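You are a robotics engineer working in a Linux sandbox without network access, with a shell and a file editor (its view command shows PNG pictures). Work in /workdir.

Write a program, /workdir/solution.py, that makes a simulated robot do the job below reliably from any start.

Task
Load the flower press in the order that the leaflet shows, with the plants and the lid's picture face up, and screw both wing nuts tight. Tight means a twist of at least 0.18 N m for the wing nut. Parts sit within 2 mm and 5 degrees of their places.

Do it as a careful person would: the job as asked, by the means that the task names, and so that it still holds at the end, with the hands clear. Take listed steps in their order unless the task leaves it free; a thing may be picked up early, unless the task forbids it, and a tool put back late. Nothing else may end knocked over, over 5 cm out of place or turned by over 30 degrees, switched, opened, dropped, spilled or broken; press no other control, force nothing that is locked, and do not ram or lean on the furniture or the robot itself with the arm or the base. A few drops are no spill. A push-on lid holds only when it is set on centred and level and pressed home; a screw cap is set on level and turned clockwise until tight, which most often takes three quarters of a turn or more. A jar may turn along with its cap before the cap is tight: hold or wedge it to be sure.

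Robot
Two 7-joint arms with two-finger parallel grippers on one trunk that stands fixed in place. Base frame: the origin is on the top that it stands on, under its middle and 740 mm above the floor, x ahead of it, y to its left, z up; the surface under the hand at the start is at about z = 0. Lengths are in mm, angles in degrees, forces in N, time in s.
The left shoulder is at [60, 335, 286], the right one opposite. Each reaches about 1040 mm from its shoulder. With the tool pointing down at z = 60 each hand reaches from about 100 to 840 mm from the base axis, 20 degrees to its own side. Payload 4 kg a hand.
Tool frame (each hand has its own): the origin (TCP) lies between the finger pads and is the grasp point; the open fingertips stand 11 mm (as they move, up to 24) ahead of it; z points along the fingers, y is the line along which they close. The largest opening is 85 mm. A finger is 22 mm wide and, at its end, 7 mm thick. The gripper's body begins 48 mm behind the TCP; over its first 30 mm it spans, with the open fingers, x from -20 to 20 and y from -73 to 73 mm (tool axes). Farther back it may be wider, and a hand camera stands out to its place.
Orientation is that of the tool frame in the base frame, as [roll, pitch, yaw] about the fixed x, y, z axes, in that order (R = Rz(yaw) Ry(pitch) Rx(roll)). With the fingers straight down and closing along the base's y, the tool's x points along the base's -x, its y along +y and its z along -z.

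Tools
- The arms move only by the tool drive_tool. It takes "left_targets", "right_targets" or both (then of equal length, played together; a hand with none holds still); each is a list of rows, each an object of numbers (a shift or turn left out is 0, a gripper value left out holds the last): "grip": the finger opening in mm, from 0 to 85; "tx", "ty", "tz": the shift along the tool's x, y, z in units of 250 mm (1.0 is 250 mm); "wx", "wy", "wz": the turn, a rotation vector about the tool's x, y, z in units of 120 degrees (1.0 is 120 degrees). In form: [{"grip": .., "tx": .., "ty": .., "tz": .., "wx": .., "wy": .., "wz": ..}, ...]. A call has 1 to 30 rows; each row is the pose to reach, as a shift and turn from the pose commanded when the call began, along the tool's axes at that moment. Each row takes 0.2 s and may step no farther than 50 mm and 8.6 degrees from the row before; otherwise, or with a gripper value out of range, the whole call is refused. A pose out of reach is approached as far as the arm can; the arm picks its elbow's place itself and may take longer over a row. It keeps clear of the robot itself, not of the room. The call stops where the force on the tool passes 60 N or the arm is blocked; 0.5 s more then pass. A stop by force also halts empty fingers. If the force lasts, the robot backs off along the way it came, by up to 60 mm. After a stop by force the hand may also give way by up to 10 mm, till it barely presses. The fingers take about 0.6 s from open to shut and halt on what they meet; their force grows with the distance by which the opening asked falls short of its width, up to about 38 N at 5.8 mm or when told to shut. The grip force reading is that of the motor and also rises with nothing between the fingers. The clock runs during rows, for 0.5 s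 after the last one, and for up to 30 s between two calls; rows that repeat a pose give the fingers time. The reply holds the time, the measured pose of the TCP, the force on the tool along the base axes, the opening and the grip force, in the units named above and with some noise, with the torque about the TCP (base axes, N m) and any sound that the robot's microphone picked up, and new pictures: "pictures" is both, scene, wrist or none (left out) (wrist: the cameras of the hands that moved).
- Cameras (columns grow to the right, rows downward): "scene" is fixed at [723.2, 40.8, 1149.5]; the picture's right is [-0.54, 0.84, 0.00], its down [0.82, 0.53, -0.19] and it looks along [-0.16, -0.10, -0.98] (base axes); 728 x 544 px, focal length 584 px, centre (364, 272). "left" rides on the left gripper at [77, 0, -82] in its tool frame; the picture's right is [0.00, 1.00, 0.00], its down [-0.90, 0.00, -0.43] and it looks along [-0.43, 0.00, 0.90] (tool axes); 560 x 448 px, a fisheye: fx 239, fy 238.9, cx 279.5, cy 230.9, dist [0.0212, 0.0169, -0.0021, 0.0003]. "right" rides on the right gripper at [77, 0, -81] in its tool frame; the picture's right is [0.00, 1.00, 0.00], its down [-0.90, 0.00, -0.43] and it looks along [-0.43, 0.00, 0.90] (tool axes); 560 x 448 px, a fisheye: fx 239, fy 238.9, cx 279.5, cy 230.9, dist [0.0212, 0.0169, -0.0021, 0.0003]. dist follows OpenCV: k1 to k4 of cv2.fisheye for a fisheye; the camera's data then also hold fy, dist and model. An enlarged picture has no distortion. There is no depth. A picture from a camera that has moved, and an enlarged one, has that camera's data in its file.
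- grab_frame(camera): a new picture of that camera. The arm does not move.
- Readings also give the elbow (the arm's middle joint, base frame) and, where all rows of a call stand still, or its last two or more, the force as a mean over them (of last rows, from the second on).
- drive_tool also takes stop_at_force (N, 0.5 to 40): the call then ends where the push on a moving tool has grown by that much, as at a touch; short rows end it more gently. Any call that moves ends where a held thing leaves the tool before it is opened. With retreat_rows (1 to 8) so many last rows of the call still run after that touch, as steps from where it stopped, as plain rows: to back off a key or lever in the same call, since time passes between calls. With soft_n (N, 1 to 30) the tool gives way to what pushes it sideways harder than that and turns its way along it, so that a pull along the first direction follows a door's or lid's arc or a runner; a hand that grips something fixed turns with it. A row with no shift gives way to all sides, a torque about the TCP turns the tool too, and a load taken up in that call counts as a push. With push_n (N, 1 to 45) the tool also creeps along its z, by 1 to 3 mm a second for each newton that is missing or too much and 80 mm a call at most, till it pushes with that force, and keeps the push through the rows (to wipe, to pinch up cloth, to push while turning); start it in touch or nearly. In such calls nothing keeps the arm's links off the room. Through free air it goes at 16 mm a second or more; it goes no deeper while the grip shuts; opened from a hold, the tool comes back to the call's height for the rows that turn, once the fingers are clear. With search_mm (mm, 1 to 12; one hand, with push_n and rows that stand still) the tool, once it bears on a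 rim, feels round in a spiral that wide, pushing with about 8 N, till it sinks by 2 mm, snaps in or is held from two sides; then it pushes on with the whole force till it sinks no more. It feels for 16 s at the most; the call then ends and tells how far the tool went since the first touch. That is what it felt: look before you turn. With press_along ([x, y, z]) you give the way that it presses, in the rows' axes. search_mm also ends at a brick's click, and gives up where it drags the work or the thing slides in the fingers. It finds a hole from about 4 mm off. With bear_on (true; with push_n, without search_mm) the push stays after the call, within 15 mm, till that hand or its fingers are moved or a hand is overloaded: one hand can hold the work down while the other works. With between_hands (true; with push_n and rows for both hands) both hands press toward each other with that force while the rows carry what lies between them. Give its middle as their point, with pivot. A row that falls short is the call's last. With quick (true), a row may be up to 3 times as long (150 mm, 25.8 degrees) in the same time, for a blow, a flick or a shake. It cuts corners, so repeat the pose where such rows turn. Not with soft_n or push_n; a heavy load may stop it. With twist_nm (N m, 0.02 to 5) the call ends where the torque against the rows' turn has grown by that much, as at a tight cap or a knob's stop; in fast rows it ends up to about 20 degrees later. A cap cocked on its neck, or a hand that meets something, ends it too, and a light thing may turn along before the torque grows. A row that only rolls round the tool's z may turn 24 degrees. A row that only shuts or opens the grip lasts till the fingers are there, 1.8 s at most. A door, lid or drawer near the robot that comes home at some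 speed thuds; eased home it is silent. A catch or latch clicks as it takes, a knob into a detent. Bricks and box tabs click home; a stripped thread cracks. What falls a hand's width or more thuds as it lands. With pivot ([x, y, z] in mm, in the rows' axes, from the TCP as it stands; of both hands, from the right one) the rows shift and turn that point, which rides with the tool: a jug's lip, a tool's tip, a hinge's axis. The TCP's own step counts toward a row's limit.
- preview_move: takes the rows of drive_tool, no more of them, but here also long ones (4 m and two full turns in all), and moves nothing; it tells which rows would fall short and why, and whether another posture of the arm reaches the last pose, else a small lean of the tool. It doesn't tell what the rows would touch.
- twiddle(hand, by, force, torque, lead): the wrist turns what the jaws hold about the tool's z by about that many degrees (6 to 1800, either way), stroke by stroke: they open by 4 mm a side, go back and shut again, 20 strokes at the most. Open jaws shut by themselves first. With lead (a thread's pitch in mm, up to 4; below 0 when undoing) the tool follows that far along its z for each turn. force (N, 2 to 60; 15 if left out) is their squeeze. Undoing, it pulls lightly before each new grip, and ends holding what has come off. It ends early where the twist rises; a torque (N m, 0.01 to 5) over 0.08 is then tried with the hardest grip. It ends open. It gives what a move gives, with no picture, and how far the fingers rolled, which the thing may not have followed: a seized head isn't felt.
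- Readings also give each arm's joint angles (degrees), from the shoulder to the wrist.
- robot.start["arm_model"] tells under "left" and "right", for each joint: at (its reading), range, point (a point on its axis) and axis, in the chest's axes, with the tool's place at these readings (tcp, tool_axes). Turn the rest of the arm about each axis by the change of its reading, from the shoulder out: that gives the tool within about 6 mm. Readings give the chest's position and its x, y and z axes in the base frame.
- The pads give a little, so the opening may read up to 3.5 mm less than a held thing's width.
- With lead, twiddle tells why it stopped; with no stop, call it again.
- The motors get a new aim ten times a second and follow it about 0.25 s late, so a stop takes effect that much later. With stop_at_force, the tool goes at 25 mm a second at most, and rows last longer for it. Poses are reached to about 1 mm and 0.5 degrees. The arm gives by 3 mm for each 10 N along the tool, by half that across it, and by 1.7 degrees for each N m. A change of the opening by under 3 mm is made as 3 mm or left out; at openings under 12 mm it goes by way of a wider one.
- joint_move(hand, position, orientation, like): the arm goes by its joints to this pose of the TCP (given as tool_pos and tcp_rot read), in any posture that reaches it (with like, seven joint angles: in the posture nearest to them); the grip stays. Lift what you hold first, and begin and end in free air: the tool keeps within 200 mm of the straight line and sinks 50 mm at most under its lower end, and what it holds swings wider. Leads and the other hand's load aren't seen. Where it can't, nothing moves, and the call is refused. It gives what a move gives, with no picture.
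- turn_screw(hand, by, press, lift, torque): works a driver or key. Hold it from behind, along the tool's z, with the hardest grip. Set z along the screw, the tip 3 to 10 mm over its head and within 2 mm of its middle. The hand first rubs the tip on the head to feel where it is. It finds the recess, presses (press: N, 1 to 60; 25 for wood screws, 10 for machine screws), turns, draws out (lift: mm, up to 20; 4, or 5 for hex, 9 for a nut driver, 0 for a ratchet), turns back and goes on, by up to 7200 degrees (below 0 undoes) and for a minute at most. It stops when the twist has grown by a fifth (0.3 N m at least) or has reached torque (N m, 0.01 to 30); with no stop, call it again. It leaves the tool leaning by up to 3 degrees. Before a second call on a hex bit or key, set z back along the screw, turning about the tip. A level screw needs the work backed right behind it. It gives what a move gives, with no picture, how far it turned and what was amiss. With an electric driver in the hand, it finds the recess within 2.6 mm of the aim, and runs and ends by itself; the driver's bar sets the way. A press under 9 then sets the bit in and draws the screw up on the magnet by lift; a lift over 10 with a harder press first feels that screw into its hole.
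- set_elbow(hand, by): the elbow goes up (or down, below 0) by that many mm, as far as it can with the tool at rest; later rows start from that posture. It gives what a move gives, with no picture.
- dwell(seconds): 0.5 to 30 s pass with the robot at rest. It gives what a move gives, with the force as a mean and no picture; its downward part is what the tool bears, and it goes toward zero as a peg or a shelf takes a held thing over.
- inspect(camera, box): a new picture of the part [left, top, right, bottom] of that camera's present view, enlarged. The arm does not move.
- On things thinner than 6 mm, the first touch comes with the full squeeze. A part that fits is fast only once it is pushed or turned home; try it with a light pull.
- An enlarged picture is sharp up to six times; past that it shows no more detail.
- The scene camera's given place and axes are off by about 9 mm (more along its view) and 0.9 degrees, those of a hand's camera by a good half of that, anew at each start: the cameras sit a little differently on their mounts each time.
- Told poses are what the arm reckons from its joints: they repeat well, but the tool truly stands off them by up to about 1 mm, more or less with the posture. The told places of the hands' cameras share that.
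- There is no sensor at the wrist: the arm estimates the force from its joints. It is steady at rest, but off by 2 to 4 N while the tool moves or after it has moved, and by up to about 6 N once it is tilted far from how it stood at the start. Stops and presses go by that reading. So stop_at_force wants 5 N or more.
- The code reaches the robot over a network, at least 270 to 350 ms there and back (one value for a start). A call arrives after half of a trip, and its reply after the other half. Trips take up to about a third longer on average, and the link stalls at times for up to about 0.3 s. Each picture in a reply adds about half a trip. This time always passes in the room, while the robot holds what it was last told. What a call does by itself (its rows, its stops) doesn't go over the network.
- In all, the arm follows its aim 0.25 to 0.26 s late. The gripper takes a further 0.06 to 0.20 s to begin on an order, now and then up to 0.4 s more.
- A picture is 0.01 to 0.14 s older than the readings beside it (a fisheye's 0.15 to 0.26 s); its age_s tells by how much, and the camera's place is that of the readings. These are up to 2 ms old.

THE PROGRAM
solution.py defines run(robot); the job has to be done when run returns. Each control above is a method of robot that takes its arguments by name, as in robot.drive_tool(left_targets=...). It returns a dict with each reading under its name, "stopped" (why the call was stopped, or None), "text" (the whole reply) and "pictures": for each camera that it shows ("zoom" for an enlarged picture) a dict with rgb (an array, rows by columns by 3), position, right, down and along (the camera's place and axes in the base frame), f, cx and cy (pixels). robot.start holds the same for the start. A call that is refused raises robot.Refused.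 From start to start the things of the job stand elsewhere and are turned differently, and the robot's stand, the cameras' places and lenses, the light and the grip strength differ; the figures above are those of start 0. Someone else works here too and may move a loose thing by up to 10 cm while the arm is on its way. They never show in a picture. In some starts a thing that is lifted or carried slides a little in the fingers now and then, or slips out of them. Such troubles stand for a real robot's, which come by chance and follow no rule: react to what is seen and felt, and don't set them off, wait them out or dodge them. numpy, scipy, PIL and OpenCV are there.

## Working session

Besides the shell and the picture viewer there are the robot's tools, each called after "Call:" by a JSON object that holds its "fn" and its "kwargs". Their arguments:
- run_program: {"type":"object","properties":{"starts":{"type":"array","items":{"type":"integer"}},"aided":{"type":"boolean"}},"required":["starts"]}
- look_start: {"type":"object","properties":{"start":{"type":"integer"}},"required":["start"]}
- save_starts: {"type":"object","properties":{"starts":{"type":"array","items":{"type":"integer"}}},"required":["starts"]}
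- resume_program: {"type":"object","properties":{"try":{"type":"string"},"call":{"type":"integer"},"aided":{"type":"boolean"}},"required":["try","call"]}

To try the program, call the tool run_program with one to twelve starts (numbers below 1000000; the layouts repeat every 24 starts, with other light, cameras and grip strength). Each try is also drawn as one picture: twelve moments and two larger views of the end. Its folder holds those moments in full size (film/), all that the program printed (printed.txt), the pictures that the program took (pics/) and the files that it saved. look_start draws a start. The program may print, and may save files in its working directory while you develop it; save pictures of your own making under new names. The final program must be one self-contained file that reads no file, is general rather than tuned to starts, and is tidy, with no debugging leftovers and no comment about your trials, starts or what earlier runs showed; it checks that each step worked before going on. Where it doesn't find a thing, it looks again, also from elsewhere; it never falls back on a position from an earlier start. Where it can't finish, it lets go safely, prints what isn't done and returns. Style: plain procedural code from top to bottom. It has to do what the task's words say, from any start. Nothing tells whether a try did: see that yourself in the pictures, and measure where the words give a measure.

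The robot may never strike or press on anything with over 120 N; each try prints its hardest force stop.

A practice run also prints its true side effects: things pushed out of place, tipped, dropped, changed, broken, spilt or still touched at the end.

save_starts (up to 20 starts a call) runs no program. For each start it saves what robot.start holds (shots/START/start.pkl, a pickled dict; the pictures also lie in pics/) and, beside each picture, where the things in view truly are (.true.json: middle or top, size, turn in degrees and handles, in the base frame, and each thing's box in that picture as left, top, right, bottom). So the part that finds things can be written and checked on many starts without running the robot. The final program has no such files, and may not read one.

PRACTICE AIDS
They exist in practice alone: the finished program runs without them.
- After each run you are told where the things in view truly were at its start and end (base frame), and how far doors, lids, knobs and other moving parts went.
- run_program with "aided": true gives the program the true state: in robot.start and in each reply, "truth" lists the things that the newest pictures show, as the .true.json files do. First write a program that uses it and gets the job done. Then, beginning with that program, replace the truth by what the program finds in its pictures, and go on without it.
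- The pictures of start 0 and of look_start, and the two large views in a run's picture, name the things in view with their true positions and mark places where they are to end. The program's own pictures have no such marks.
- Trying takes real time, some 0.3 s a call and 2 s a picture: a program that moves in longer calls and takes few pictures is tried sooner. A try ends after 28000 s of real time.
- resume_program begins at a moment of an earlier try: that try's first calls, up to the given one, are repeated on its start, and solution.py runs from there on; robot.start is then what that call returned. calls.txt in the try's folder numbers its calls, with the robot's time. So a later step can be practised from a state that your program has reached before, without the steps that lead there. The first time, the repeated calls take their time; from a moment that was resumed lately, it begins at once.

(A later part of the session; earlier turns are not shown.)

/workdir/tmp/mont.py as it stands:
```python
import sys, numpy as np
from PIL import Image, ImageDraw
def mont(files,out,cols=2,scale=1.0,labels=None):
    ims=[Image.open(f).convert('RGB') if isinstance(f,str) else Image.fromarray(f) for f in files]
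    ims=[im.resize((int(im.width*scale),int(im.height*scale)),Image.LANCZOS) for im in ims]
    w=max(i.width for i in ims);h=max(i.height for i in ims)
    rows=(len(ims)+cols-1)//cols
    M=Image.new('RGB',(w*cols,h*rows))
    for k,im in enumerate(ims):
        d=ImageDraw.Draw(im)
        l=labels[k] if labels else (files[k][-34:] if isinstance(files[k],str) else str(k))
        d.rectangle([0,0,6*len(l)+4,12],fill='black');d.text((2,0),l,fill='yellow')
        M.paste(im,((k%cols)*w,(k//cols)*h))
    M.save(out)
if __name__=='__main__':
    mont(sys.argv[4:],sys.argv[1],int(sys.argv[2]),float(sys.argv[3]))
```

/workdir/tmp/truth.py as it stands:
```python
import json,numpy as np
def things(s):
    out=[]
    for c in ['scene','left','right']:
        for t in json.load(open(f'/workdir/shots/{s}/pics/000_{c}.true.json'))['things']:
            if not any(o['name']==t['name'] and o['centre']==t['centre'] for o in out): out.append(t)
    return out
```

```bash
cd /workdir; cat > tmp/lib0.py <<'E'
import numpy as np, cv2, pickle, time
from scipy.spatial.transform import Rotation as Rot
S={}
def upd(r):
    S['r']=r
    for h in ('left','right'):
        if h+'_tool_pos' in r:
            S[h]=(np.array(r[h+'_tool_pos'],float),Rot.from_euler('xyz',r[h+'_tcp_rot'],degrees=True).as_matrix())
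    return r
def down(yaw):
    return Rot.from_euler('xyz',[180,0,yaw],degrees=True).as_matrix()
def goto(robot,h,p,R,grip=None,**kw):
    p0,R0=S[h]
    d=R0.T@(np.array(p,float)-p0); w=Rot.from_matrix(R0.T@R).as_rotvec(degrees=True)
    n=int(max(1,np.ceil(np.linalg.norm(d)/45),np.ceil(np.linalg.norm(w)/8)))
    rows=[]
    for i in range(1,n+1):
        a=i/n
        row=dict(tx=d[0]*a/250,ty=d[1]*a/250,tz=d[2]*a/250,wx=w[0]*a/120,wy=w[1]*a/120,wz=w[2]*a/120)
        if grip is not None: row['grip']=grip
        rows.append(row)
    r=upd(robot.drive_tool(**{h+'_targets':rows},**kw))
    print(h,np.round(p,1),'->',r[h+'_tool_pos'],r[h+'_tcp_rot'],r['stopped'],r['time_s'])
    return r
E
cat tmp/lib0.py > solution.py; cat >> solution.py <<'E'
def run(robot):
    upd(robot.start)
    print(robot.start.keys())
    goto(robot,'right',[480,-430,200],down(180))
    goto(robot,'left',[420,400,200],down(180))
    r=robot.inspect(camera='scene',box=[370,0,650,210]); print(r['text'])
    print({k:v for k,v in r['pictures']['zoom'].items() if k!='rgb'}, r['pictures']['zoom']['rgb'].shape)
    goto(robot,'right',[520,-470,80],down(180))
    r=robot.grab_frame(camera='right'); print(r['text'])
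    r=robot.inspect(camera='right',box=[200,120,360,280]); print(r['text'])
    print({k:v for k,v in r['pictures']['zoom'].items() if k!='rgb'}, r['pictures']['zoom']['rgb'].shape)
    goto(robot,'left',[420,380,80],down(180))
    r=robot.grab_frame(camera='left')
    r=robot.inspect(camera='left',box=[200,120,360,280])
    goto(robot,'right',[480,-400,200],down(180))
    r=goto(robot,'right',[480,-55,150],down(180),pictures='wrist')
    print(r['text'])
    r=robot.inspect(camera='right',box=[150,100,410,300])
    goto(robot,'right',[480,-400,200],down(180))
    goto(robot,'left',[420,400,200],down(180))
    r=goto(robot,'left',[330,300,150],down(180),pictures='wrist')
E
```

```text
(no output)
```

Call:
{"fn": "run_program", "kwargs": {"starts": [0], "aided": true}}

```text
start 0: the program ran to its end; ended at 22 s after 15 calls; force stops 0; side effects: none; picture: runs/004_start0/film.png
truly, at the start (base frame, mm): flower press base middle [468.0, -55.0, 30.0], turned 116.0 degrees; corrugated card middle [422.0, -333.0, 20.0], turned 97.0 degrees; daisy sheet middle [585.0, -314.0, 20.0], turned 97.0 degrees; blotter middle [340.0, -342.0, 20.0], turned 97.0 degrees; corrugated card middle [585.0, 234.0, 20.0], turned 86.0 degrees; fern sheet middle [421.0, 244.0, 20.0], turned 86.0 degrees; blotter middle [503.0, 239.0, 20.0], turned 86.0 degrees; corrugated card middle [503.0, -323.0, 20.0], turned 97.0 degrees; press lid middle [284.0, 298.0, 18.0], turned 139.0 degrees; brass washer middle [562.0, -450.0, 20.0], turned 97.0 degrees; brass washer middle [556.0, 369.0, 20.0], turned 86.0 degrees; wing nut middle [489.0, -480.0, 16.0], turned 7.0 degrees; wing nut middle [400.0, 372.0, 15.0], turned -31.0 degrees; daisy sheet board middle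 [465.0, -355.0, 11.0], turned 97.0 degrees; fern sheet board middle [464.0, 269.0, 11.0], turned 86.0 degrees; flower press leaflet middle [162.0, -49.0, 133.0], turned 91.0 degrees
truly, at the end (base frame, mm): flower press base middle [468.0, -55.0, 30.0], turned 116.0 degrees; corrugated card middle [422.0, -333.0, 20.0], turned 97.0 degrees; daisy sheet middle [585.0, -314.0, 20.0], turned 97.0 degrees; blotter middle [340.0, -342.0, 20.0], turned 97.0 degrees; corrugated card middle [585.0, 234.0, 20.0], turned 86.0 degrees; fern sheet middle [421.0, 244.0, 20.0], turned 86.0 degrees; blotter middle [503.0, 239.0, 20.0], turned 86.0 degrees; corrugated card middle [503.0, -323.0, 20.0], turned 97.0 degrees; press lid middle [284.0, 298.0, 18.0], turned 139.0 degrees; brass washer middle [562.0, -450.0, 20.0], turned 97.0 degrees; brass washer middle [556.0, 369.0, 20.0], turned 86.0 degrees; wing nut middle [489.0, -480.0, 16.0], turned 7.0 degrees; wing nut middle [400.0, 372.0, 15.0], turned -31.0 degrees; daisy sheet board middle [465.0, -355.0, 11.0], turned 97.0 degrees; fern sheet board middle [464.0, 269.0, 11.0], turned 86.0 degrees; flower press leaflet middle [162.0, -49.0, 133.0], turned 91.0 degrees
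dict_keys(['stopped', 'text', 'time_s', 'left_tool_pos', 'left_tcp_rot', 'left_force', 'left_moment', 'left_gripper_width', 'left_finger_force', 'left_joint angles', 'left_elbow', 'right_tool_pos', 'right_tcp_rot', 'right_force', 'right_moment', 'right_gripper_width', 'right_finger_force', 'right_joint angles', 'right_elbow', 'chest position', 'chest axes', 'truth', 'pictures', 'arm_model'])
right [ 480 -430  200] -> [479.7, -430.6, 199.8] [179.8, 0.1, -180.0] None 1.9
left [420 400 200] -> [419.9, 400.5, 199.9] [-179.8, 0.0, 180.0] None 4.1
2.59 times; it has an f, cx and cy of its own
{'position': array([ 723.2,   40.8, 1149.5]), 'right': array([-0.5442,  0.839 ,  0.    ]), 'down': array([ 0.8245,  0.5348, -0.1851]), 'along': array([-0.1553, -0.1007, -0.9827]), 'f': 1512.0, 'cx': -14.2, 'cy': 704.6, 'age_s': 0.038} (544, 728, 3)
right [ 520 -470   80] -> [520.9, -471.1, 80.5] [179.8, -0.1, -180.0] None 6.0
taken
3.14 times; it has an f, cx and cy of its own
{'position': array([ 442.6, -471. ,  161.9]), 'right': array([-6.0e-04,  1.0e+00,  1.1e-03]), 'down': array([9.023e-01, 1.000e-04, 4.313e-01]), 'along': array([ 0.4313,  0.0012, -0.9023]), 'f': 751.3, 'cx': 277.9, 'cy': 393.1, 'age_s': 0.207} (560, 560, 3)
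left [420 380  80] -> [420.1, 380.0, 79.4] [180.0, -0.1, -179.9] None 8.5
right [ 480 -400  200] -> [479.8, -399.0, 200.3] [-179.6, 0.0, -180.0] None 11.3
right [480 -55 150] -> [481.9, -57.3, 151.7] [179.7, 0.0, 179.8] None 14.5
time_s: 14.5
left_tool_pos: [419.9, 379.8, 79.8]
left_tcp_rot: [180.0, 0.0, -179.9]
left_force: [-1.3, 0.3, 1.4]
left_moment: [-0.02, 0.0, -0.13]
left_gripper_width: 85.3
left_finger_force: 0.0
left_joint angles: [-34.5, 33.9, -36.7, 119.2, 33.4, 37.3, 155.0]
left_elbow: [246.9, 467.2, 637.0]
right_tool_pos: [481.9, -57.3, 151.7]
right_tcp_rot: [179.7, 0.0, 179.8]
right_force: [-0.5, -0.6, -1.3]
right_moment: [0.18, -0.26, 0.02]
right_gripper_width: 85.3
right_finger_force: 0.1
right_joint angles: [5.1, 44.0, -48.7, 87.4, 35.1, 64.6, 118.8]
right_elbow: [348.9, -312.1, 592.1]
right joints allow a turn about the tool's z of: [360.0, -80.0]
chest position: [-0.1, 0.0, 285.9]
chest axes: [[1.0, 0.0, 0.0], [0.0, 1.0, 0.0], [0.0, 0.0, 1.0]]
right [ 480 -400  200] -> [480.5, -397.0, 200.0] [-179.9, 0.1, -180.0] None 18.4
left [420 400 200] -> [419.4, 399.5, 199.7] [-180.0, 0.1, -179.9] None 19.9
left [330 300 150] -> [329.1, 301.4, 150.4] [179.8, 0.0, 179.6] None 21.6
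```

```bash
cd /workdir; ls runs/004_start0 runs/004_start0/pics; cat runs/004_start0/calls.txt | cut -c1-150 | head -20; cd runs/004_start0/pics; python3 /workdir/tmp/mont.py /workdir/tmp/m.png 3 1 $(ls *.png | grep -v '^000' | tail -n +2)
```

```text
runs/004_start0:
calls.txt
film
film.png
pics
printed.txt
solution.py

runs/004_start0/pics:
000_left.json
000_left.png
000_right.json
000_right.png
000_scene.json
000_scene.png
003_zoom.json
003_zoom.png
006_right.json
006_right.png
007_zoom.json
007_zoom.png
009_left.json
009_left.png
010_zoom.json
010_zoom.png
013_right.json
013_right.png
014_zoom.json
014_zoom.png
018_left.json
018_left.png
1 1.9 s drive_tool
2 4.1 s drive_tool
3 4.4 s inspect
4 6.0 s drive_tool
5 6.4 s grab_frame
6 6.9 s inspect
7 8.5 s drive_tool
8 8.8 s grab_frame
9 9.4 s inspect
10 11.3 s drive_tool
11 14.5 s drive_tool
12 15.0 s inspect
13 18.4 s drive_tool
14 19.9 s drive_tool
15 21.6 s drive_tool
```

View /workdir/tmp/m.png

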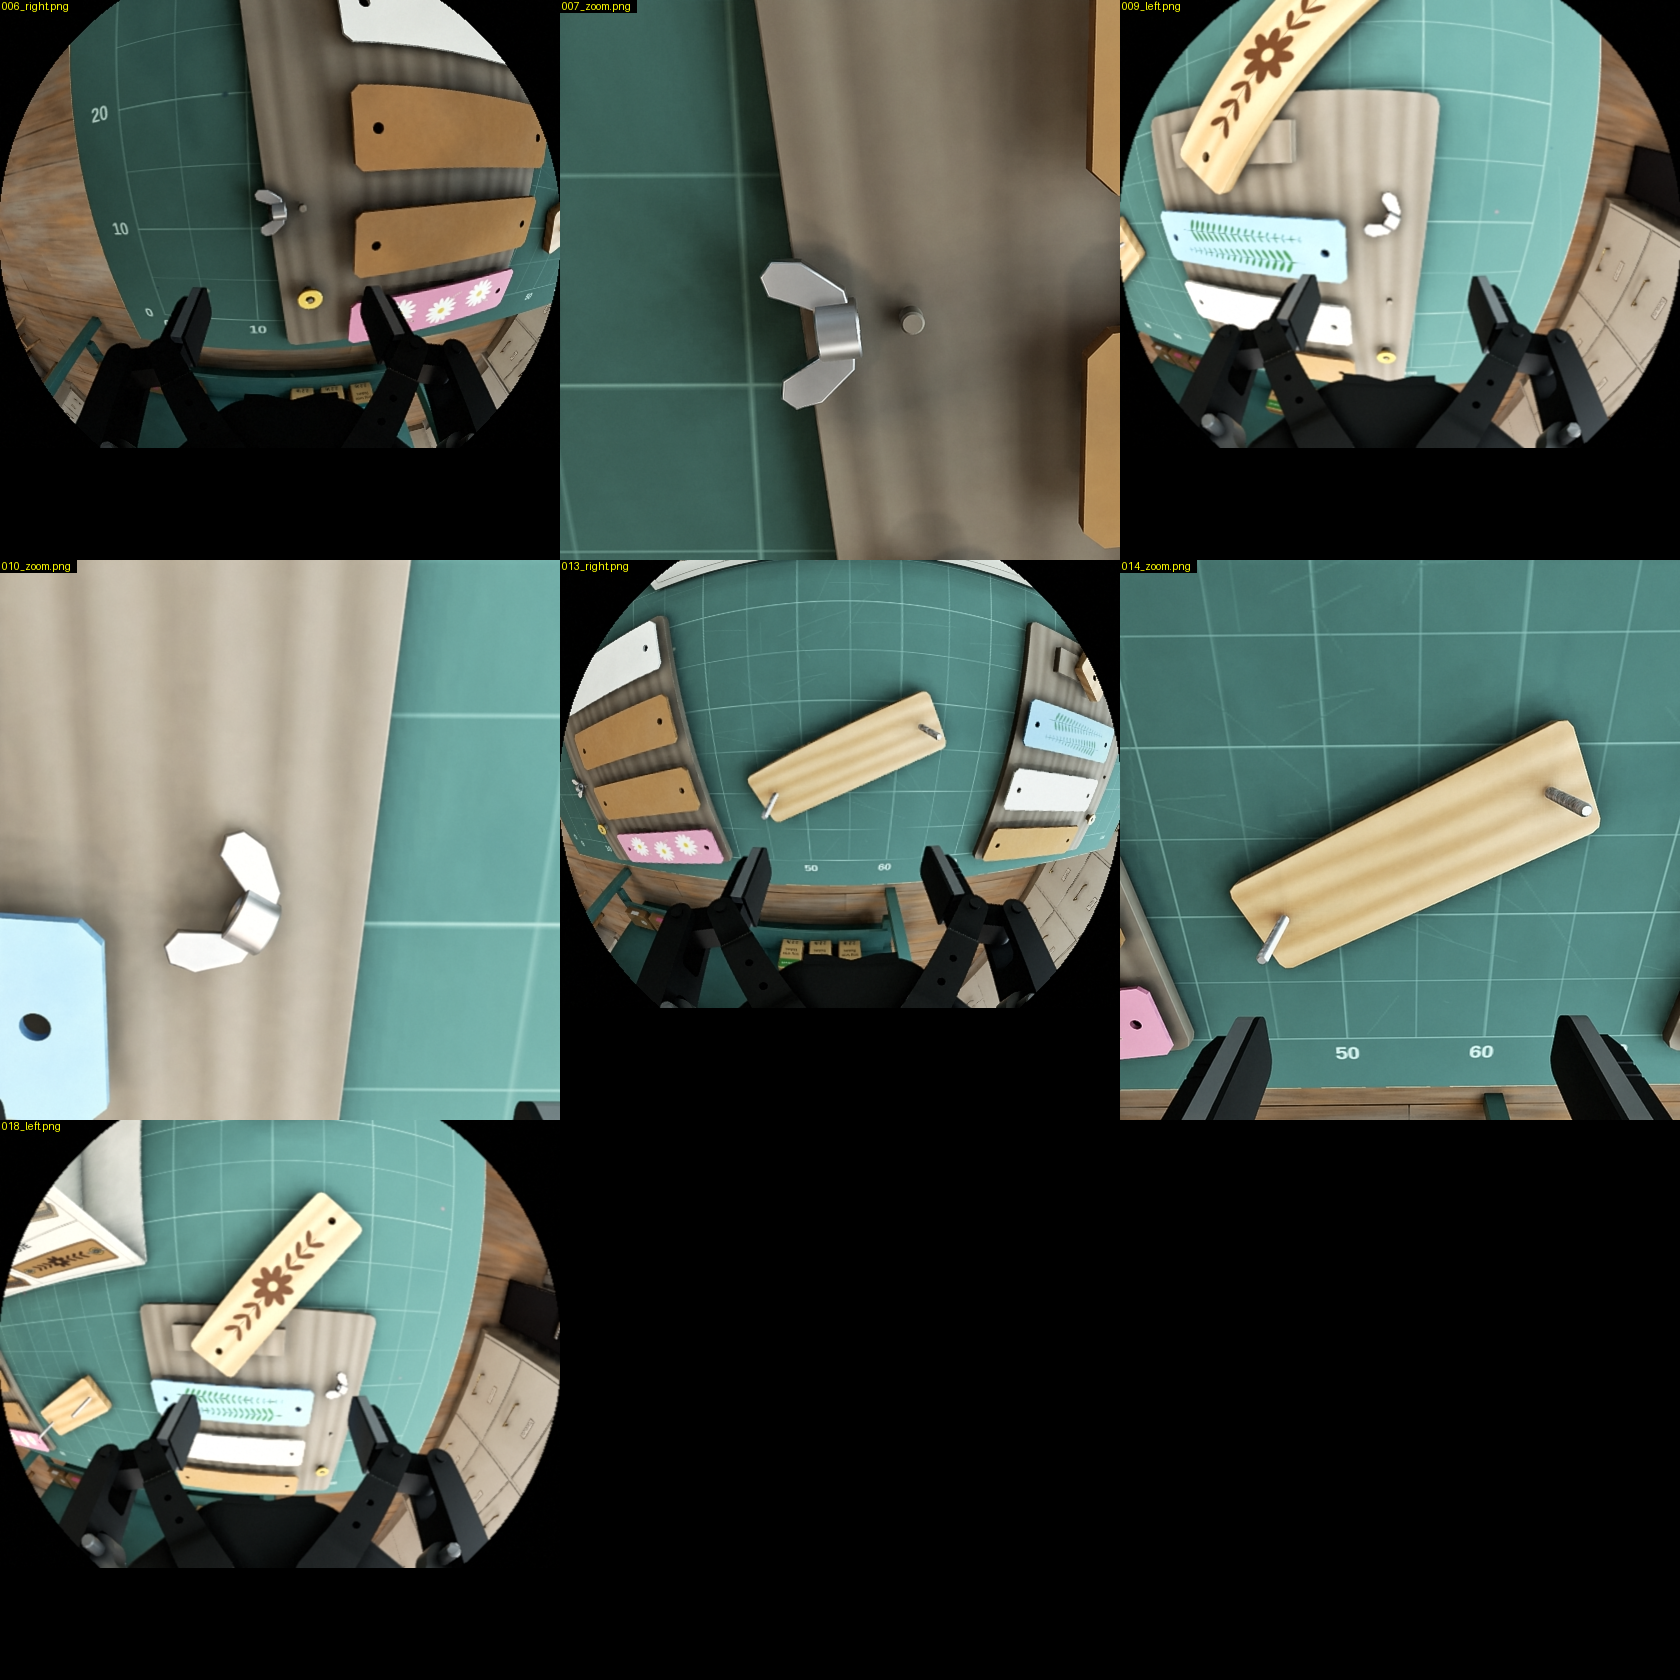

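```bash
cd /workdir; cat tmp/lib0.py > solution.py; cat >> solution.py <<'E'
def run(robot):
    upd(robot.start)
    goto(robot,'left',[420,400,200],down(180))
    goto(robot,'right',[560,-50,250],down(180))
    R=down(180)@Rot.from_euler('y',-60,degrees=True).as_matrix()
    print(R)
    R=Rot.from_euler('y',60,degrees=True).as_matrix()@down(180)
    print(R)
    r=goto(robot,'right',[480,-50,250],R,pictures='wrist')
    for b in ([100,60,280,200],[260,60,440,200],[100,170,280,310],[260,170,440,310]):
        robot.inspect(camera='right',box=b)
    goto(robot,'right',[560,-50,250],down(180))
    goto(robot,'right',[480,-400,200],down(180))
    robot.inspect(camera='scene',box=[370,0,520,130])
    robot.inspect(camera='scene',box=[470,40,640,200])
E
```

```text
(no output)
```

Call:
{"fn": "run_program", "kwargs": {"starts": [0]}}

```text
start 0: the program ran to its end; ended at 15 s after 11 calls; force stops 0; side effects: none; picture: runs/005_start0/film.png
truly, at the start (base frame, mm): flower press base middle [468.0, -55.0, 30.0], turned 116.0 degrees; corrugated card middle [422.0, -333.0, 20.0], turned 97.0 degrees; daisy sheet middle [585.0, -314.0, 20.0], turned 97.0 degrees; blotter middle [340.0, -342.0, 20.0], turned 97.0 degrees; corrugated card middle [585.0, 234.0, 20.0], turned 86.0 degrees; fern sheet middle [421.0, 244.0, 20.0], turned 86.0 degrees; blotter middle [503.0, 239.0, 20.0], turned 86.0 degrees; corrugated card middle [503.0, -323.0, 20.0], turned 97.0 degrees; press lid middle [284.0, 298.0, 18.0], turned 139.0 degrees; brass washer middle [562.0, -450.0, 20.0], turned 97.0 degrees; brass washer middle [556.0, 369.0, 20.0], turned 86.0 degrees; wing nut middle [489.0, -480.0, 16.0], turned 7.0 degrees; wing nut middle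 [400.0, 372.0, 15.0], turned -31.0 degrees; daisy sheet board middle [465.0, -355.0, 11.0], turned 97.0 degrees; fern sheet board middle [464.0, 269.0, 11.0], turned 86.0 degrees; flower press leaflet middle [162.0, -49.0, 133.0], turned 91.0 degrees
truly, at the end (base frame, mm): flower press base middle [468.0, -55.0, 30.0], turned 116.0 degrees; corrugated card middle [422.0, -333.0, 20.0], turned 97.0 degrees; daisy sheet middle [585.0, -314.0, 20.0], turned 97.0 degrees; blotter middle [340.0, -342.0, 20.0], turned 97.0 degrees; corrugated card middle [585.0, 234.0, 20.0], turned 86.0 degrees; fern sheet middle [421.0, 244.0, 20.0], turned 86.0 degrees; blotter middle [503.0, 239.0, 20.0], turned 86.0 degrees; corrugated card middle [503.0, -323.0, 20.0], turned 97.0 degrees; press lid middle [284.0, 298.0, 18.0], turned 139.0 degrees; brass washer middle [562.0, -450.0, 20.0], turned 97.0 degrees; brass washer middle [556.0, 369.0, 20.0], turned 86.0 degrees; wing nut middle [489.0, -480.0, 16.0], turned 7.0 degrees; wing nut middle [400.0, 372.0, 15.0], turned -31.0 degrees; daisy sheet board middle [465.0, -355.0, 11.0], turned 97.0 degrees; fern sheet board middle [464.0, 269.0, 11.0], turned 86.0 degrees
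left [420 400 200] -> [420.4, 399.1, 200.9] [180.0, 0.0, -179.9] None 2.9
right [560 -50 250] -> [560.7, -49.7, 250.0] [-179.9, -0.2, -180.0] None 4.7
[[-5.00000000e-01  1.22464680e-16  8.66025404e-01]
 [ 1.67289864e-16  1.00000000e+00 -4.48251839e-17]
 [-8.66025404e-01  1.22464680e-16 -5.00000000e-01]]
[[-5.00000000e-01  1.67289864e-16 -8.66025404e-01]
 [ 1.22464680e-16  1.00000000e+00  1.22464680e-16]
 [ 8.66025404e-01 -4.48251839e-17 -5.00000000e-01]]
right [480 -50 250] -> [521.5, -50.2, 250.7] [179.9, -28.6, 180.0] None 7.2
right [560 -50 250] -> [560.1, -49.9, 250.3] [-179.9, -0.2, -179.9] None 11.5
right [ 480 -400  200] -> [478.5, -400.4, 198.2] [179.7, 0.2, 179.8] None 14.1
```

```bash
cd /workdir; cd runs/005_start0/pics; ls *.png; python3 /workdir/tmp/mont.py /workdir/tmp/m.png 2 1 $(ls *zoom.png)
```

```text
000_left.png
000_right.png
000_scene.png
003_right.png
005_zoom.png
006_zoom.png
007_zoom.png
008_zoom.png
012_zoom.png
013_zoom.png
```

View /workdir/tmp/m.png

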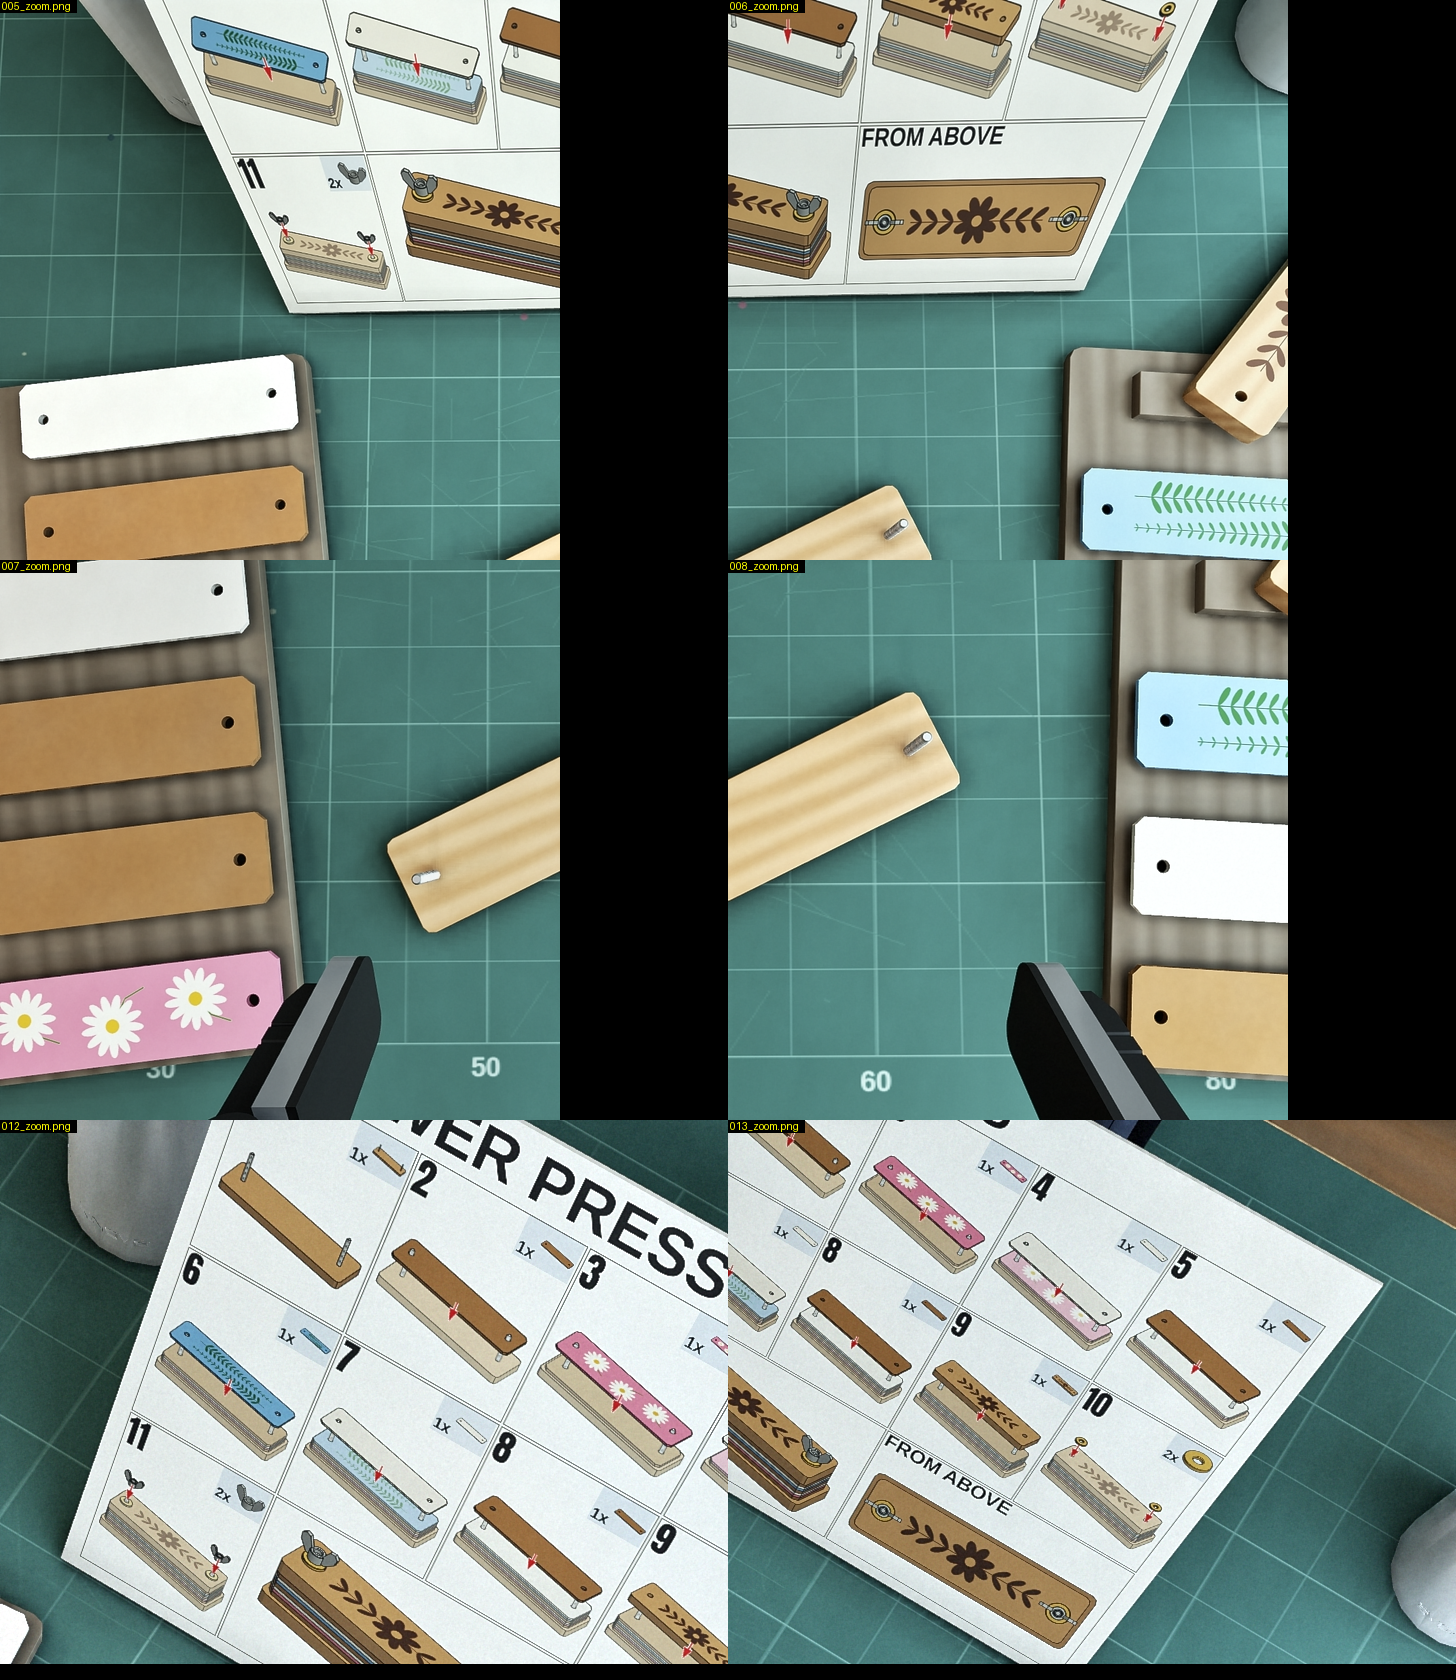

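```bash
cd /workdir; python3 tmp/mont.py tmp/m.png 4 0.62 shots/{7,8,9,10,11,12,13,14,15,16,17,18,19,20,21,22,23,25,26,27}/pics/000_scene.png
```

```text
(no output)
```

View /workdir/tmp/m.png

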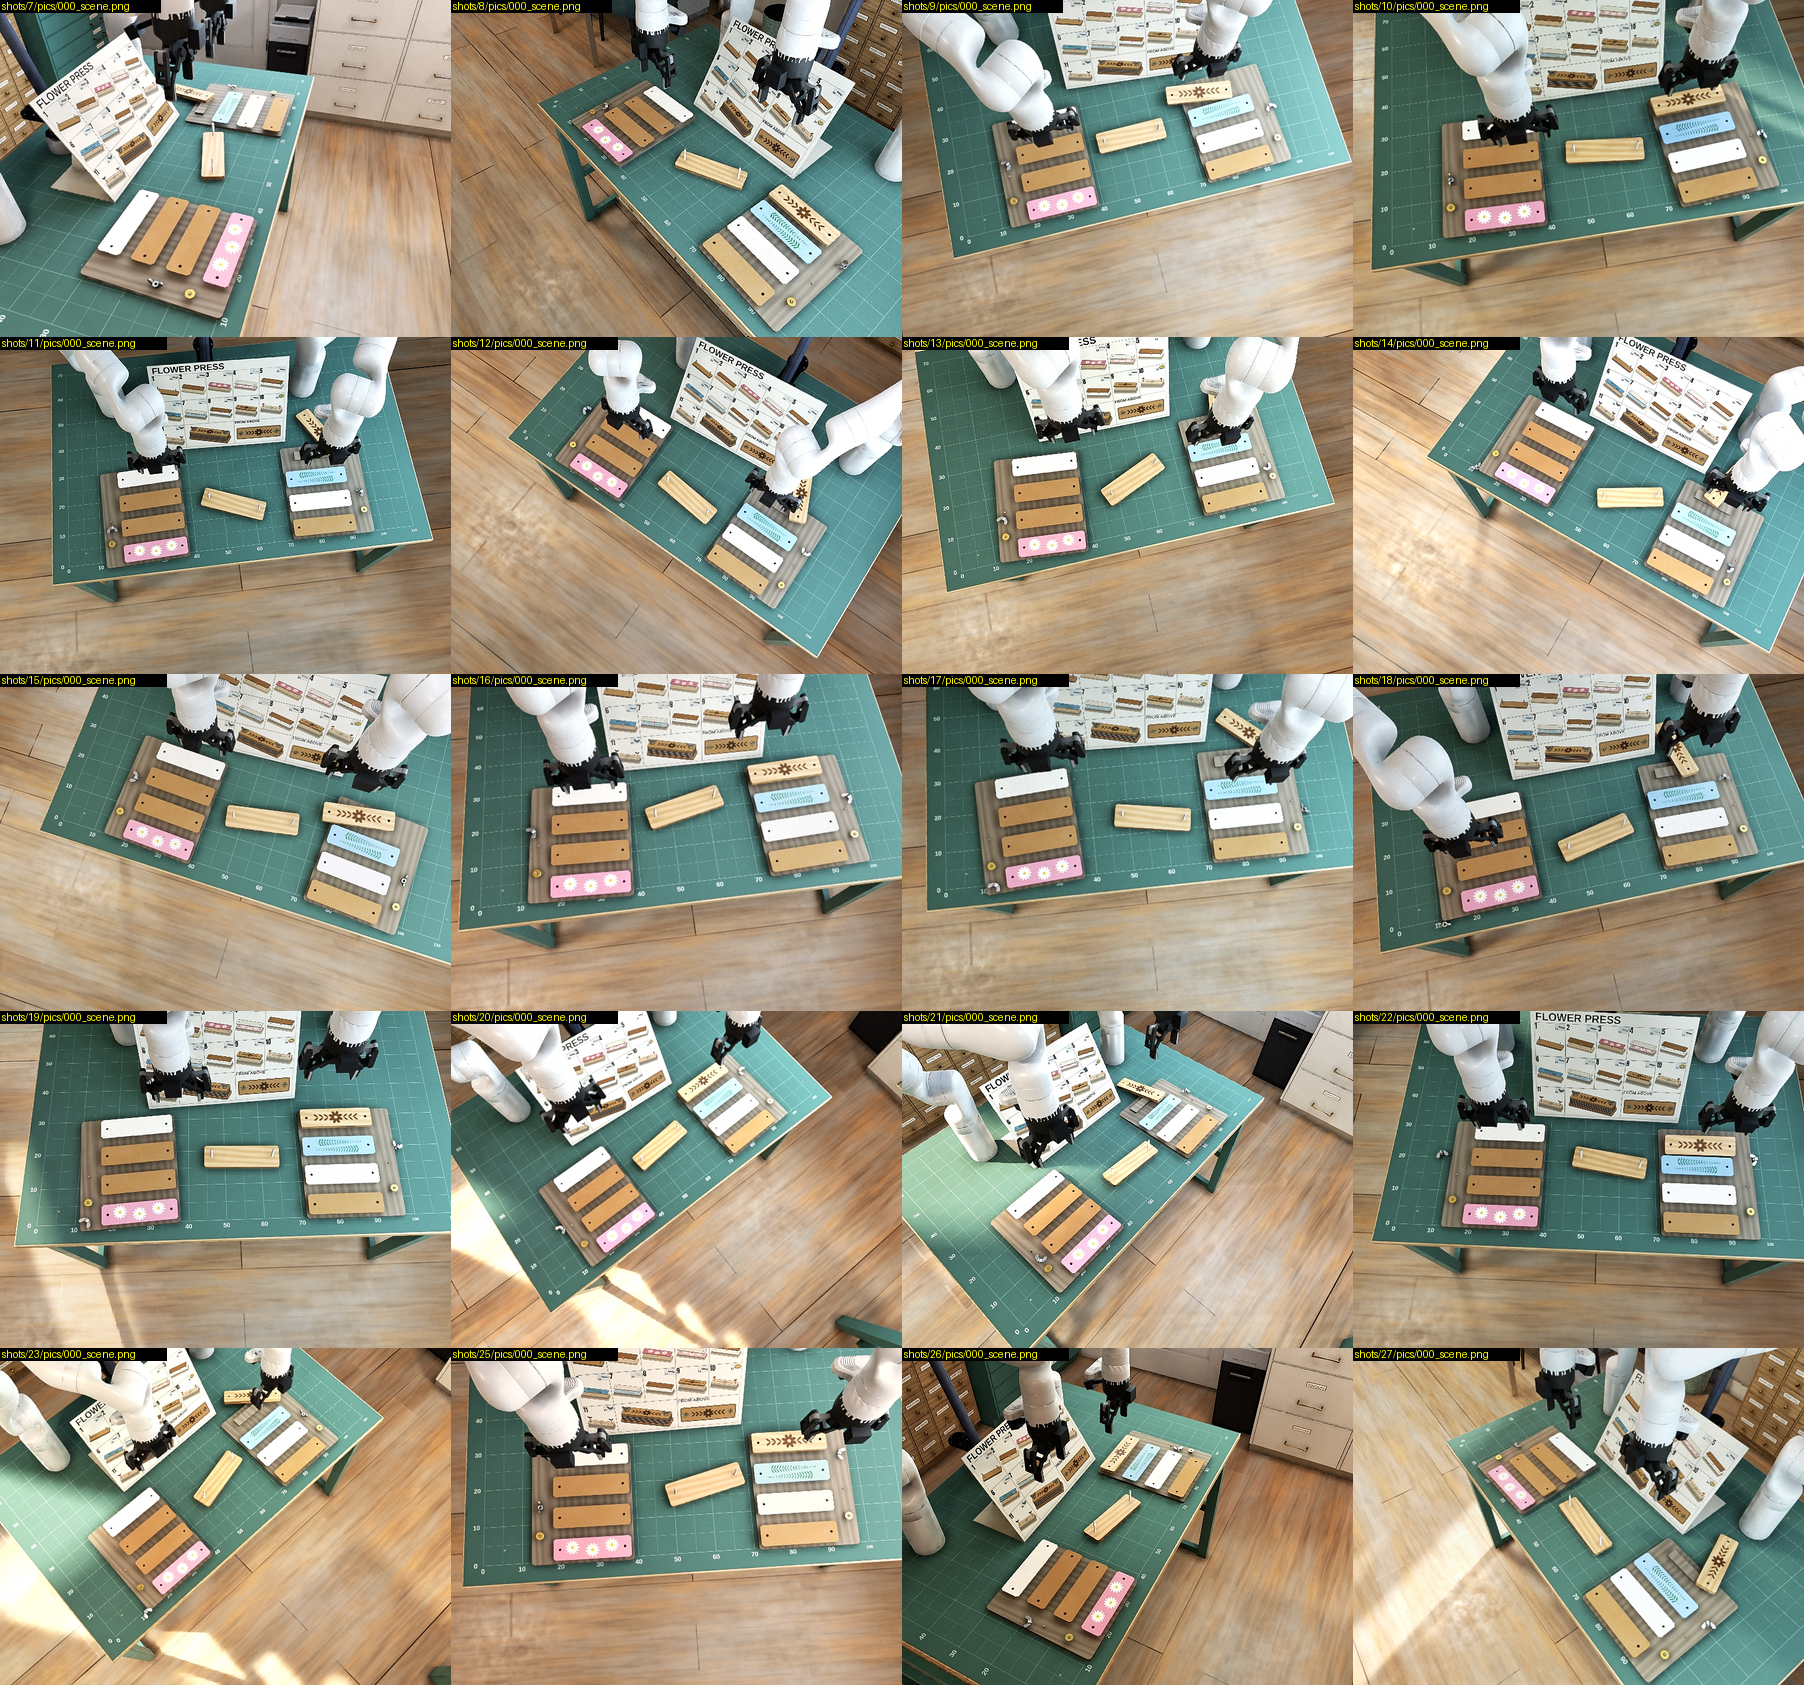

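```bash
cd /workdir
cat > tmp/lib0.py <<'E'
import numpy as np, cv2, pickle, time
from scipy.spatial.transform import Rotation as Rot
S={'cmd':{}}
LOG=[]
def upd(r):
    S['r']=r
    for h in ('left','right'):
        if h+'_tool_pos' in r:
            S[h]=(np.array(r[h+'_tool_pos'],float),Rot.from_euler('xyz',r[h+'_tcp_rot'],degrees=True).as_matrix())
            if h not in S['cmd']: S['cmd'][h]=S[h]
    return r
def down(yaw):
    return Rot.from_euler('xyz',[180,0,yaw],degrees=True).as_matrix()
def rv(v): return Rot.from_rotvec(v,degrees=True).as_matrix()
def goto(robot,h,p,R,grip=None,step=45,hold=0,**kw):
    p0,R0=S['cmd'][h]
    p=np.array(p,float)
    d=R0.T@(p-p0); w=Rot.from_matrix(R0.T@R).as_rotvec(degrees=True)
    n=int(max(1,np.ceil(np.linalg.norm(d)/step),np.ceil(np.linalg.norm(w)/8.4)))
    rows=[]
    for i in range(1,n+1+hold):
        a=min(1,i/n)
        row=dict(tx=d[0]*a/250,ty=d[1]*a/250,tz=d[2]*a/250,wx=w[0]*a/120,wy=w[1]*a/120,wz=w[2]*a/120)
        if grip is not None: row['grip']=grip
        rows.append(row)
    r=upd(robot.drive_tool(**{h+'_targets':rows},**kw))
    S['cmd'][h]=(p,R) if not r['stopped'] else S[h]
    e=Rot.from_matrix(S[h][1]@R.T).as_rotvec(degrees=True)
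    print(h,np.round(p,1),'err',np.round(S[h][0]-p,1),np.round(e,2),'F',r[h+'_force'],'w',r[h+'_gripper_width'],r[h+'_finger_force'],r['stopped'],r['time_s'])
    return r
def fish(pic,P):
    q=np.array([pic['right'],pic['down'],pic['along']])@(np.array(P,float)-pic['position'])
    r=np.hypot(q[0],q[1]); th=np.arctan2(r,q[2]); k=pic['dist']
    td=th*(1+k[0]*th**2+k[1]*th**4+k[2]*th**6+k[3]*th**8)
    return np.array([pic['cx']+pic['f']*td*q[0]/r,pic['cy']+pic['fy']*td*q[1]/r])
def camnow(robot,h):
    p,R=S[h]; pic=dict(robot.start['pictures'][h])
    pic['position']=p+R@[77,0,-82]; pic['right']=R@[0,1,0]; pic['down']=R@[-.9024,0,-.431]; pic['along']=R@[-.431,0,.9024]
    return pic
def zoom(robot,h,P,half=45,tag=''):
    u=fish(camnow(robot,h),P)
    u=np.clip(u,half,[560-half,448-half])
    r=robot.inspect(camera=h,box=[int(u[0]-half),int(u[1]-half),int(u[0]+half),int(u[1]+half)])
    LOG.append((tag,h,r['pictures']['zoom'],{k:v for k,v in r.items() if k!='pictures'}))
    return r
def frame(robot,h,tag=''):
    r=robot.grab_frame(camera=h)
    LOG.append((tag,h,r['pictures'][h],{k:v for k,v in r.items() if k!='pictures'}))
    return r
def save(): pickle.dump(LOG,open('log.pkl','wb'))
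E
cat tmp/lib0.py > solution.py; cat >> solution.py <<'E'
def run(robot):
    upd(robot.start)
    T={t['name']:t for t in robot.start['truth']['things']} if isinstance(robot.start['truth'],dict) else {t['name']:t for t in robot.start['truth']}
    b=T['flower press base']; c=np.array(b['centre']); a=np.radians(b['yaw']); u=np.array([np.cos(a),np.sin(a),0])
    B=[c+80*u+[0,0,10],c-80*u+[0,0,10]]
    goto(robot,'left',[420,400,200],down(180))
    h='right'
    goto(robot,h,[c[0],c[1],130],down(b['yaw']))
    for i in range(4):
        r=upd(robot.dwell(seconds=0.5)); print(r[h+'_tool_pos'],r[h+'_tcp_rot'],r[h+'_joint angles'],r[h+'_force'])
    r=frame(robot,h); print(r.keys()); print(r['text'])
    for dx in (0.3,0.6,0.9,1.2,0.9,0.6,0.3,0):
        goto(robot,h,[c[0]+dx,c[1],130],down(b['yaw']),hold=1)
    for dx in (0.2,0.4,0.6,0.4,0.2,0):
        goto(robot,h,[c[0],c[1],130],down(b['yaw']+dx),hold=1)
    for yaw,z,tilt in ((0,100,0),(-90,100,0),(-180,100,0),(-180,200,0),(-180,120,25),(0,120,25),(60,120,0)):
        R=down(b['yaw']+yaw)@rv([0,tilt,0])
        if yaw==0 and tilt: goto(robot,h,[c[0],c[1],130],down(b['yaw']-90))
        goto(robot,h,[c[0],c[1],z],R,hold=2)
        frame(robot,h,'base')
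        for k in range(2): r=zoom(robot,h,B[k],50,'bolt%d'%k)
    print(r.keys())
    save()
E
```

```text
(no output)
```

Call:
{"fn": "run_program", "kwargs": {"starts": [0], "aided": true}}

```text
start 0: the program ran to its end; ended at 62 s after 50 calls; force stops 0; side effects: none; picture: runs/006_start0/film.png
truly, at the start (base frame, mm): flower press base middle [468.0, -55.0, 30.0], turned 116.0 degrees; corrugated card middle [422.0, -333.0, 20.0], turned 97.0 degrees; daisy sheet middle [585.0, -314.0, 20.0], turned 97.0 degrees; blotter middle [340.0, -342.0, 20.0], turned 97.0 degrees; corrugated card middle [585.0, 234.0, 20.0], turned 86.0 degrees; fern sheet middle [421.0, 244.0, 20.0], turned 86.0 degrees; blotter middle [503.0, 239.0, 20.0], turned 86.0 degrees; corrugated card middle [503.0, -323.0, 20.0], turned 97.0 degrees; press lid middle [284.0, 298.0, 18.0], turned 139.0 degrees; brass washer middle [562.0, -450.0, 20.0], turned 97.0 degrees; brass washer middle [556.0, 369.0, 20.0], turned 86.0 degrees; wing nut middle [489.0, -480.0, 16.0], turned 7.0 degrees; wing nut middle [400.0, 372.0, 15.0], turned -31.0 degrees; daisy sheet board middle [465.0, -355.0, 11.0], turned 97.0 degrees; fern sheet board middle [464.0, 269.0, 11.0], turned 86.0 degrees; flower press leaflet middle [162.0, -49.0, 133.0], turned 91.0 degrees
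truly, at the end (base frame, mm): flower press base middle [468.0, -55.0, 30.0], turned 116.0 degrees; corrugated card middle [422.0, -333.0, 20.0], turned 97.0 degrees; daisy sheet middle [585.0, -314.0, 20.0], turned 97.0 degrees; blotter middle [340.0, -342.0, 20.0], turned 97.0 degrees; corrugated card middle [585.0, 234.0, 20.0], turned 86.0 degrees; fern sheet middle [421.0, 244.0, 20.0], turned 86.0 degrees; blotter middle [503.0, 239.0, 20.0], turned 86.0 degrees; corrugated card middle [503.0, -323.0, 20.0], turned 97.0 degrees; press lid middle [284.0, 298.0, 18.0], turned 139.0 degrees; brass washer middle [562.0, -450.0, 20.0], turned 97.0 degrees; brass washer middle [556.0, 369.0, 20.0], turned 86.0 degrees; wing nut middle [489.0, -480.0, 16.0], turned 7.0 degrees; wing nut middle [400.0, 372.0, 15.0], turned -31.0 degrees; fern sheet board middle [464.0, 269.0, 11.0], turned 86.0 degrees; flower press leaflet middle [162.0, -49.0, 133.0], turned 91.0 degrees; daisy sheet board middle [465.0, -355.0, 11.0], turned 97.0 degrees
8, 56.6, 61.5] [0.4, -0.6, -0.3]
dict_keys(['stopped', 'text', 'taken', 'truth', 'pictures'])
taken
right [468.3 -55.  130. ] err [0.4 0.  0.2] [0.05 0.13 0.1 ] F [0.3, -0.6, -0.4] w 85.3 0.0 None 12.4
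right [468.6 -55.  130. ] err [0.1 0.  0.3] [0.05 0.13 0.1 ] F [0.3, -0.6, -0.4] w 85.3 0.0 None 13.6
right [468.9 -55.  130. ] err [-0.2  0.   0.2] [0.05 0.13 0.1 ] F [0.2, -0.6, -0.4] w 85.3 0.0 None 14.9
right [469.2 -55.  130. ] err [ 1.1 -0.3  0. ] [0.05 0.13 0.  ] F [-0.2, -0.4, -0.6] w 85.3 0.1 None 16.1
right [468.9 -55.  130. ] err [ 0.5 -0.4  0. ] [0.05 0.13 0.1 ] F [-0.2, -0.7, -0.6] w 85.3 0.1 None 17.4
right [468.6 -55.  130. ] err [ 0.7 -0.3 -0.2] [0.05 0.13 0.1 ] F [-0.2, -0.6, -0.7] w 85.3 0.1 None 18.6
right [468.3 -55.  130. ] err [ 1.  -0.3 -0.2] [0.05 0.13 0.1 ] F [-0.1, -0.7, -0.6] w 85.3 0.0 None 19.8
right [468. -55. 130.] err [-0.2  0.1 -0.2] [0.05 0.13 0.1 ] F [-0.5, -0.7, -0.8] w 85.3 0.1 None 21.1
right [468. -55. 130.] err [-0.2  0.  -0.2] [ 0.05  0.13 -0.1 ] F [-0.4, -0.6, -0.8] w 85.3 0.0 None 22.3
right [468. -55. 130.] err [-0.2  0.  -0.2] [ 0.05  0.13 -0.3 ] F [-0.4, -0.6, -0.8] w 85.3 0.1 None 23.6
right [468. -55. 130.] err [-0.2  0.  -0.3] [-0.    0.22  0.  ] F [-0.7, -1.0, -1.0] w 85.3 0.0 None 24.8
right [468. -55. 130.] err [-0.2  0.  -0.2] [0.04 0.13 0.2 ] F [-0.7, -1.0, -1.0] w 85.3 0.0 None 26.0
right [468. -55. 130.] err [-0.2  0.  -0.3] [ 0.05  0.13 -0.1 ] F [-0.4, -0.8, -1.0] w 85.3 0.0 None 27.3
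right [468. -55. 130.] err [-0.2  0.  -0.3] [0.05 0.13 0.1 ] F [-0.4, -0.8, -0.9] w 85.3 0.1 None 28.5
right [468. -55. 100.] err [ 0.2 -0.4  0. ] [0.   0.22 0.1 ] F [0.0, -0.5, -1.6] w 85.3 0.0 None 30.0
right [468. -55. 100.] err [ 0.8 -0.4  0. ] [ 0.04 -0.09 -0.  ] F [1.4, 0.6, -1.8] w 85.3 0.0 None 34.9
right [468. -55. 100.] err [ 0.4 -0.7 -0.5] [ 0.18 -0.14 -0.  ] F [0.3, -0.8, -1.6] w 85.3 0.1 None 39.9
right [468. -55. 200.] err [ 0.6 -0.3 -0.1] [ 0.13 -0.05 -0.  ] F [-0.1, -1.7, -1.0] w 85.3 0.1 None 43.3
right [468. -55. 120.] err [0.5 0.1 0.3] [ 0.17 -0.12 -0.22] F [0.7, 0.0, -1.2] w 85.3 0.1 None 46.7
right [468. -55. 130.] err [ 0.4 -0.4 -0.2] [-0.22  0.    0.1 ] F [1.4, -0.7, -0.8] w 85.3 0.1 None 51.7
right [468. -55. 120.] err [ 0.9 -0.6  0.2] [ 0.04 -0.08 -0.14] F [1.3, -0.8, -0.1] w 85.3 0.1 None 55.5
right [468. -55. 120.] err [ 0.3 -0.2 -0.3] [-0.11 -0.09 -0.1 ] F [1.1, -0.7, -1.8] w 85.3 0.0 None 59.9
dict_keys(['stopped', 'text', '4.64 times; it has an f, cx and cy of its own', 'truth', 'pictures'])
```

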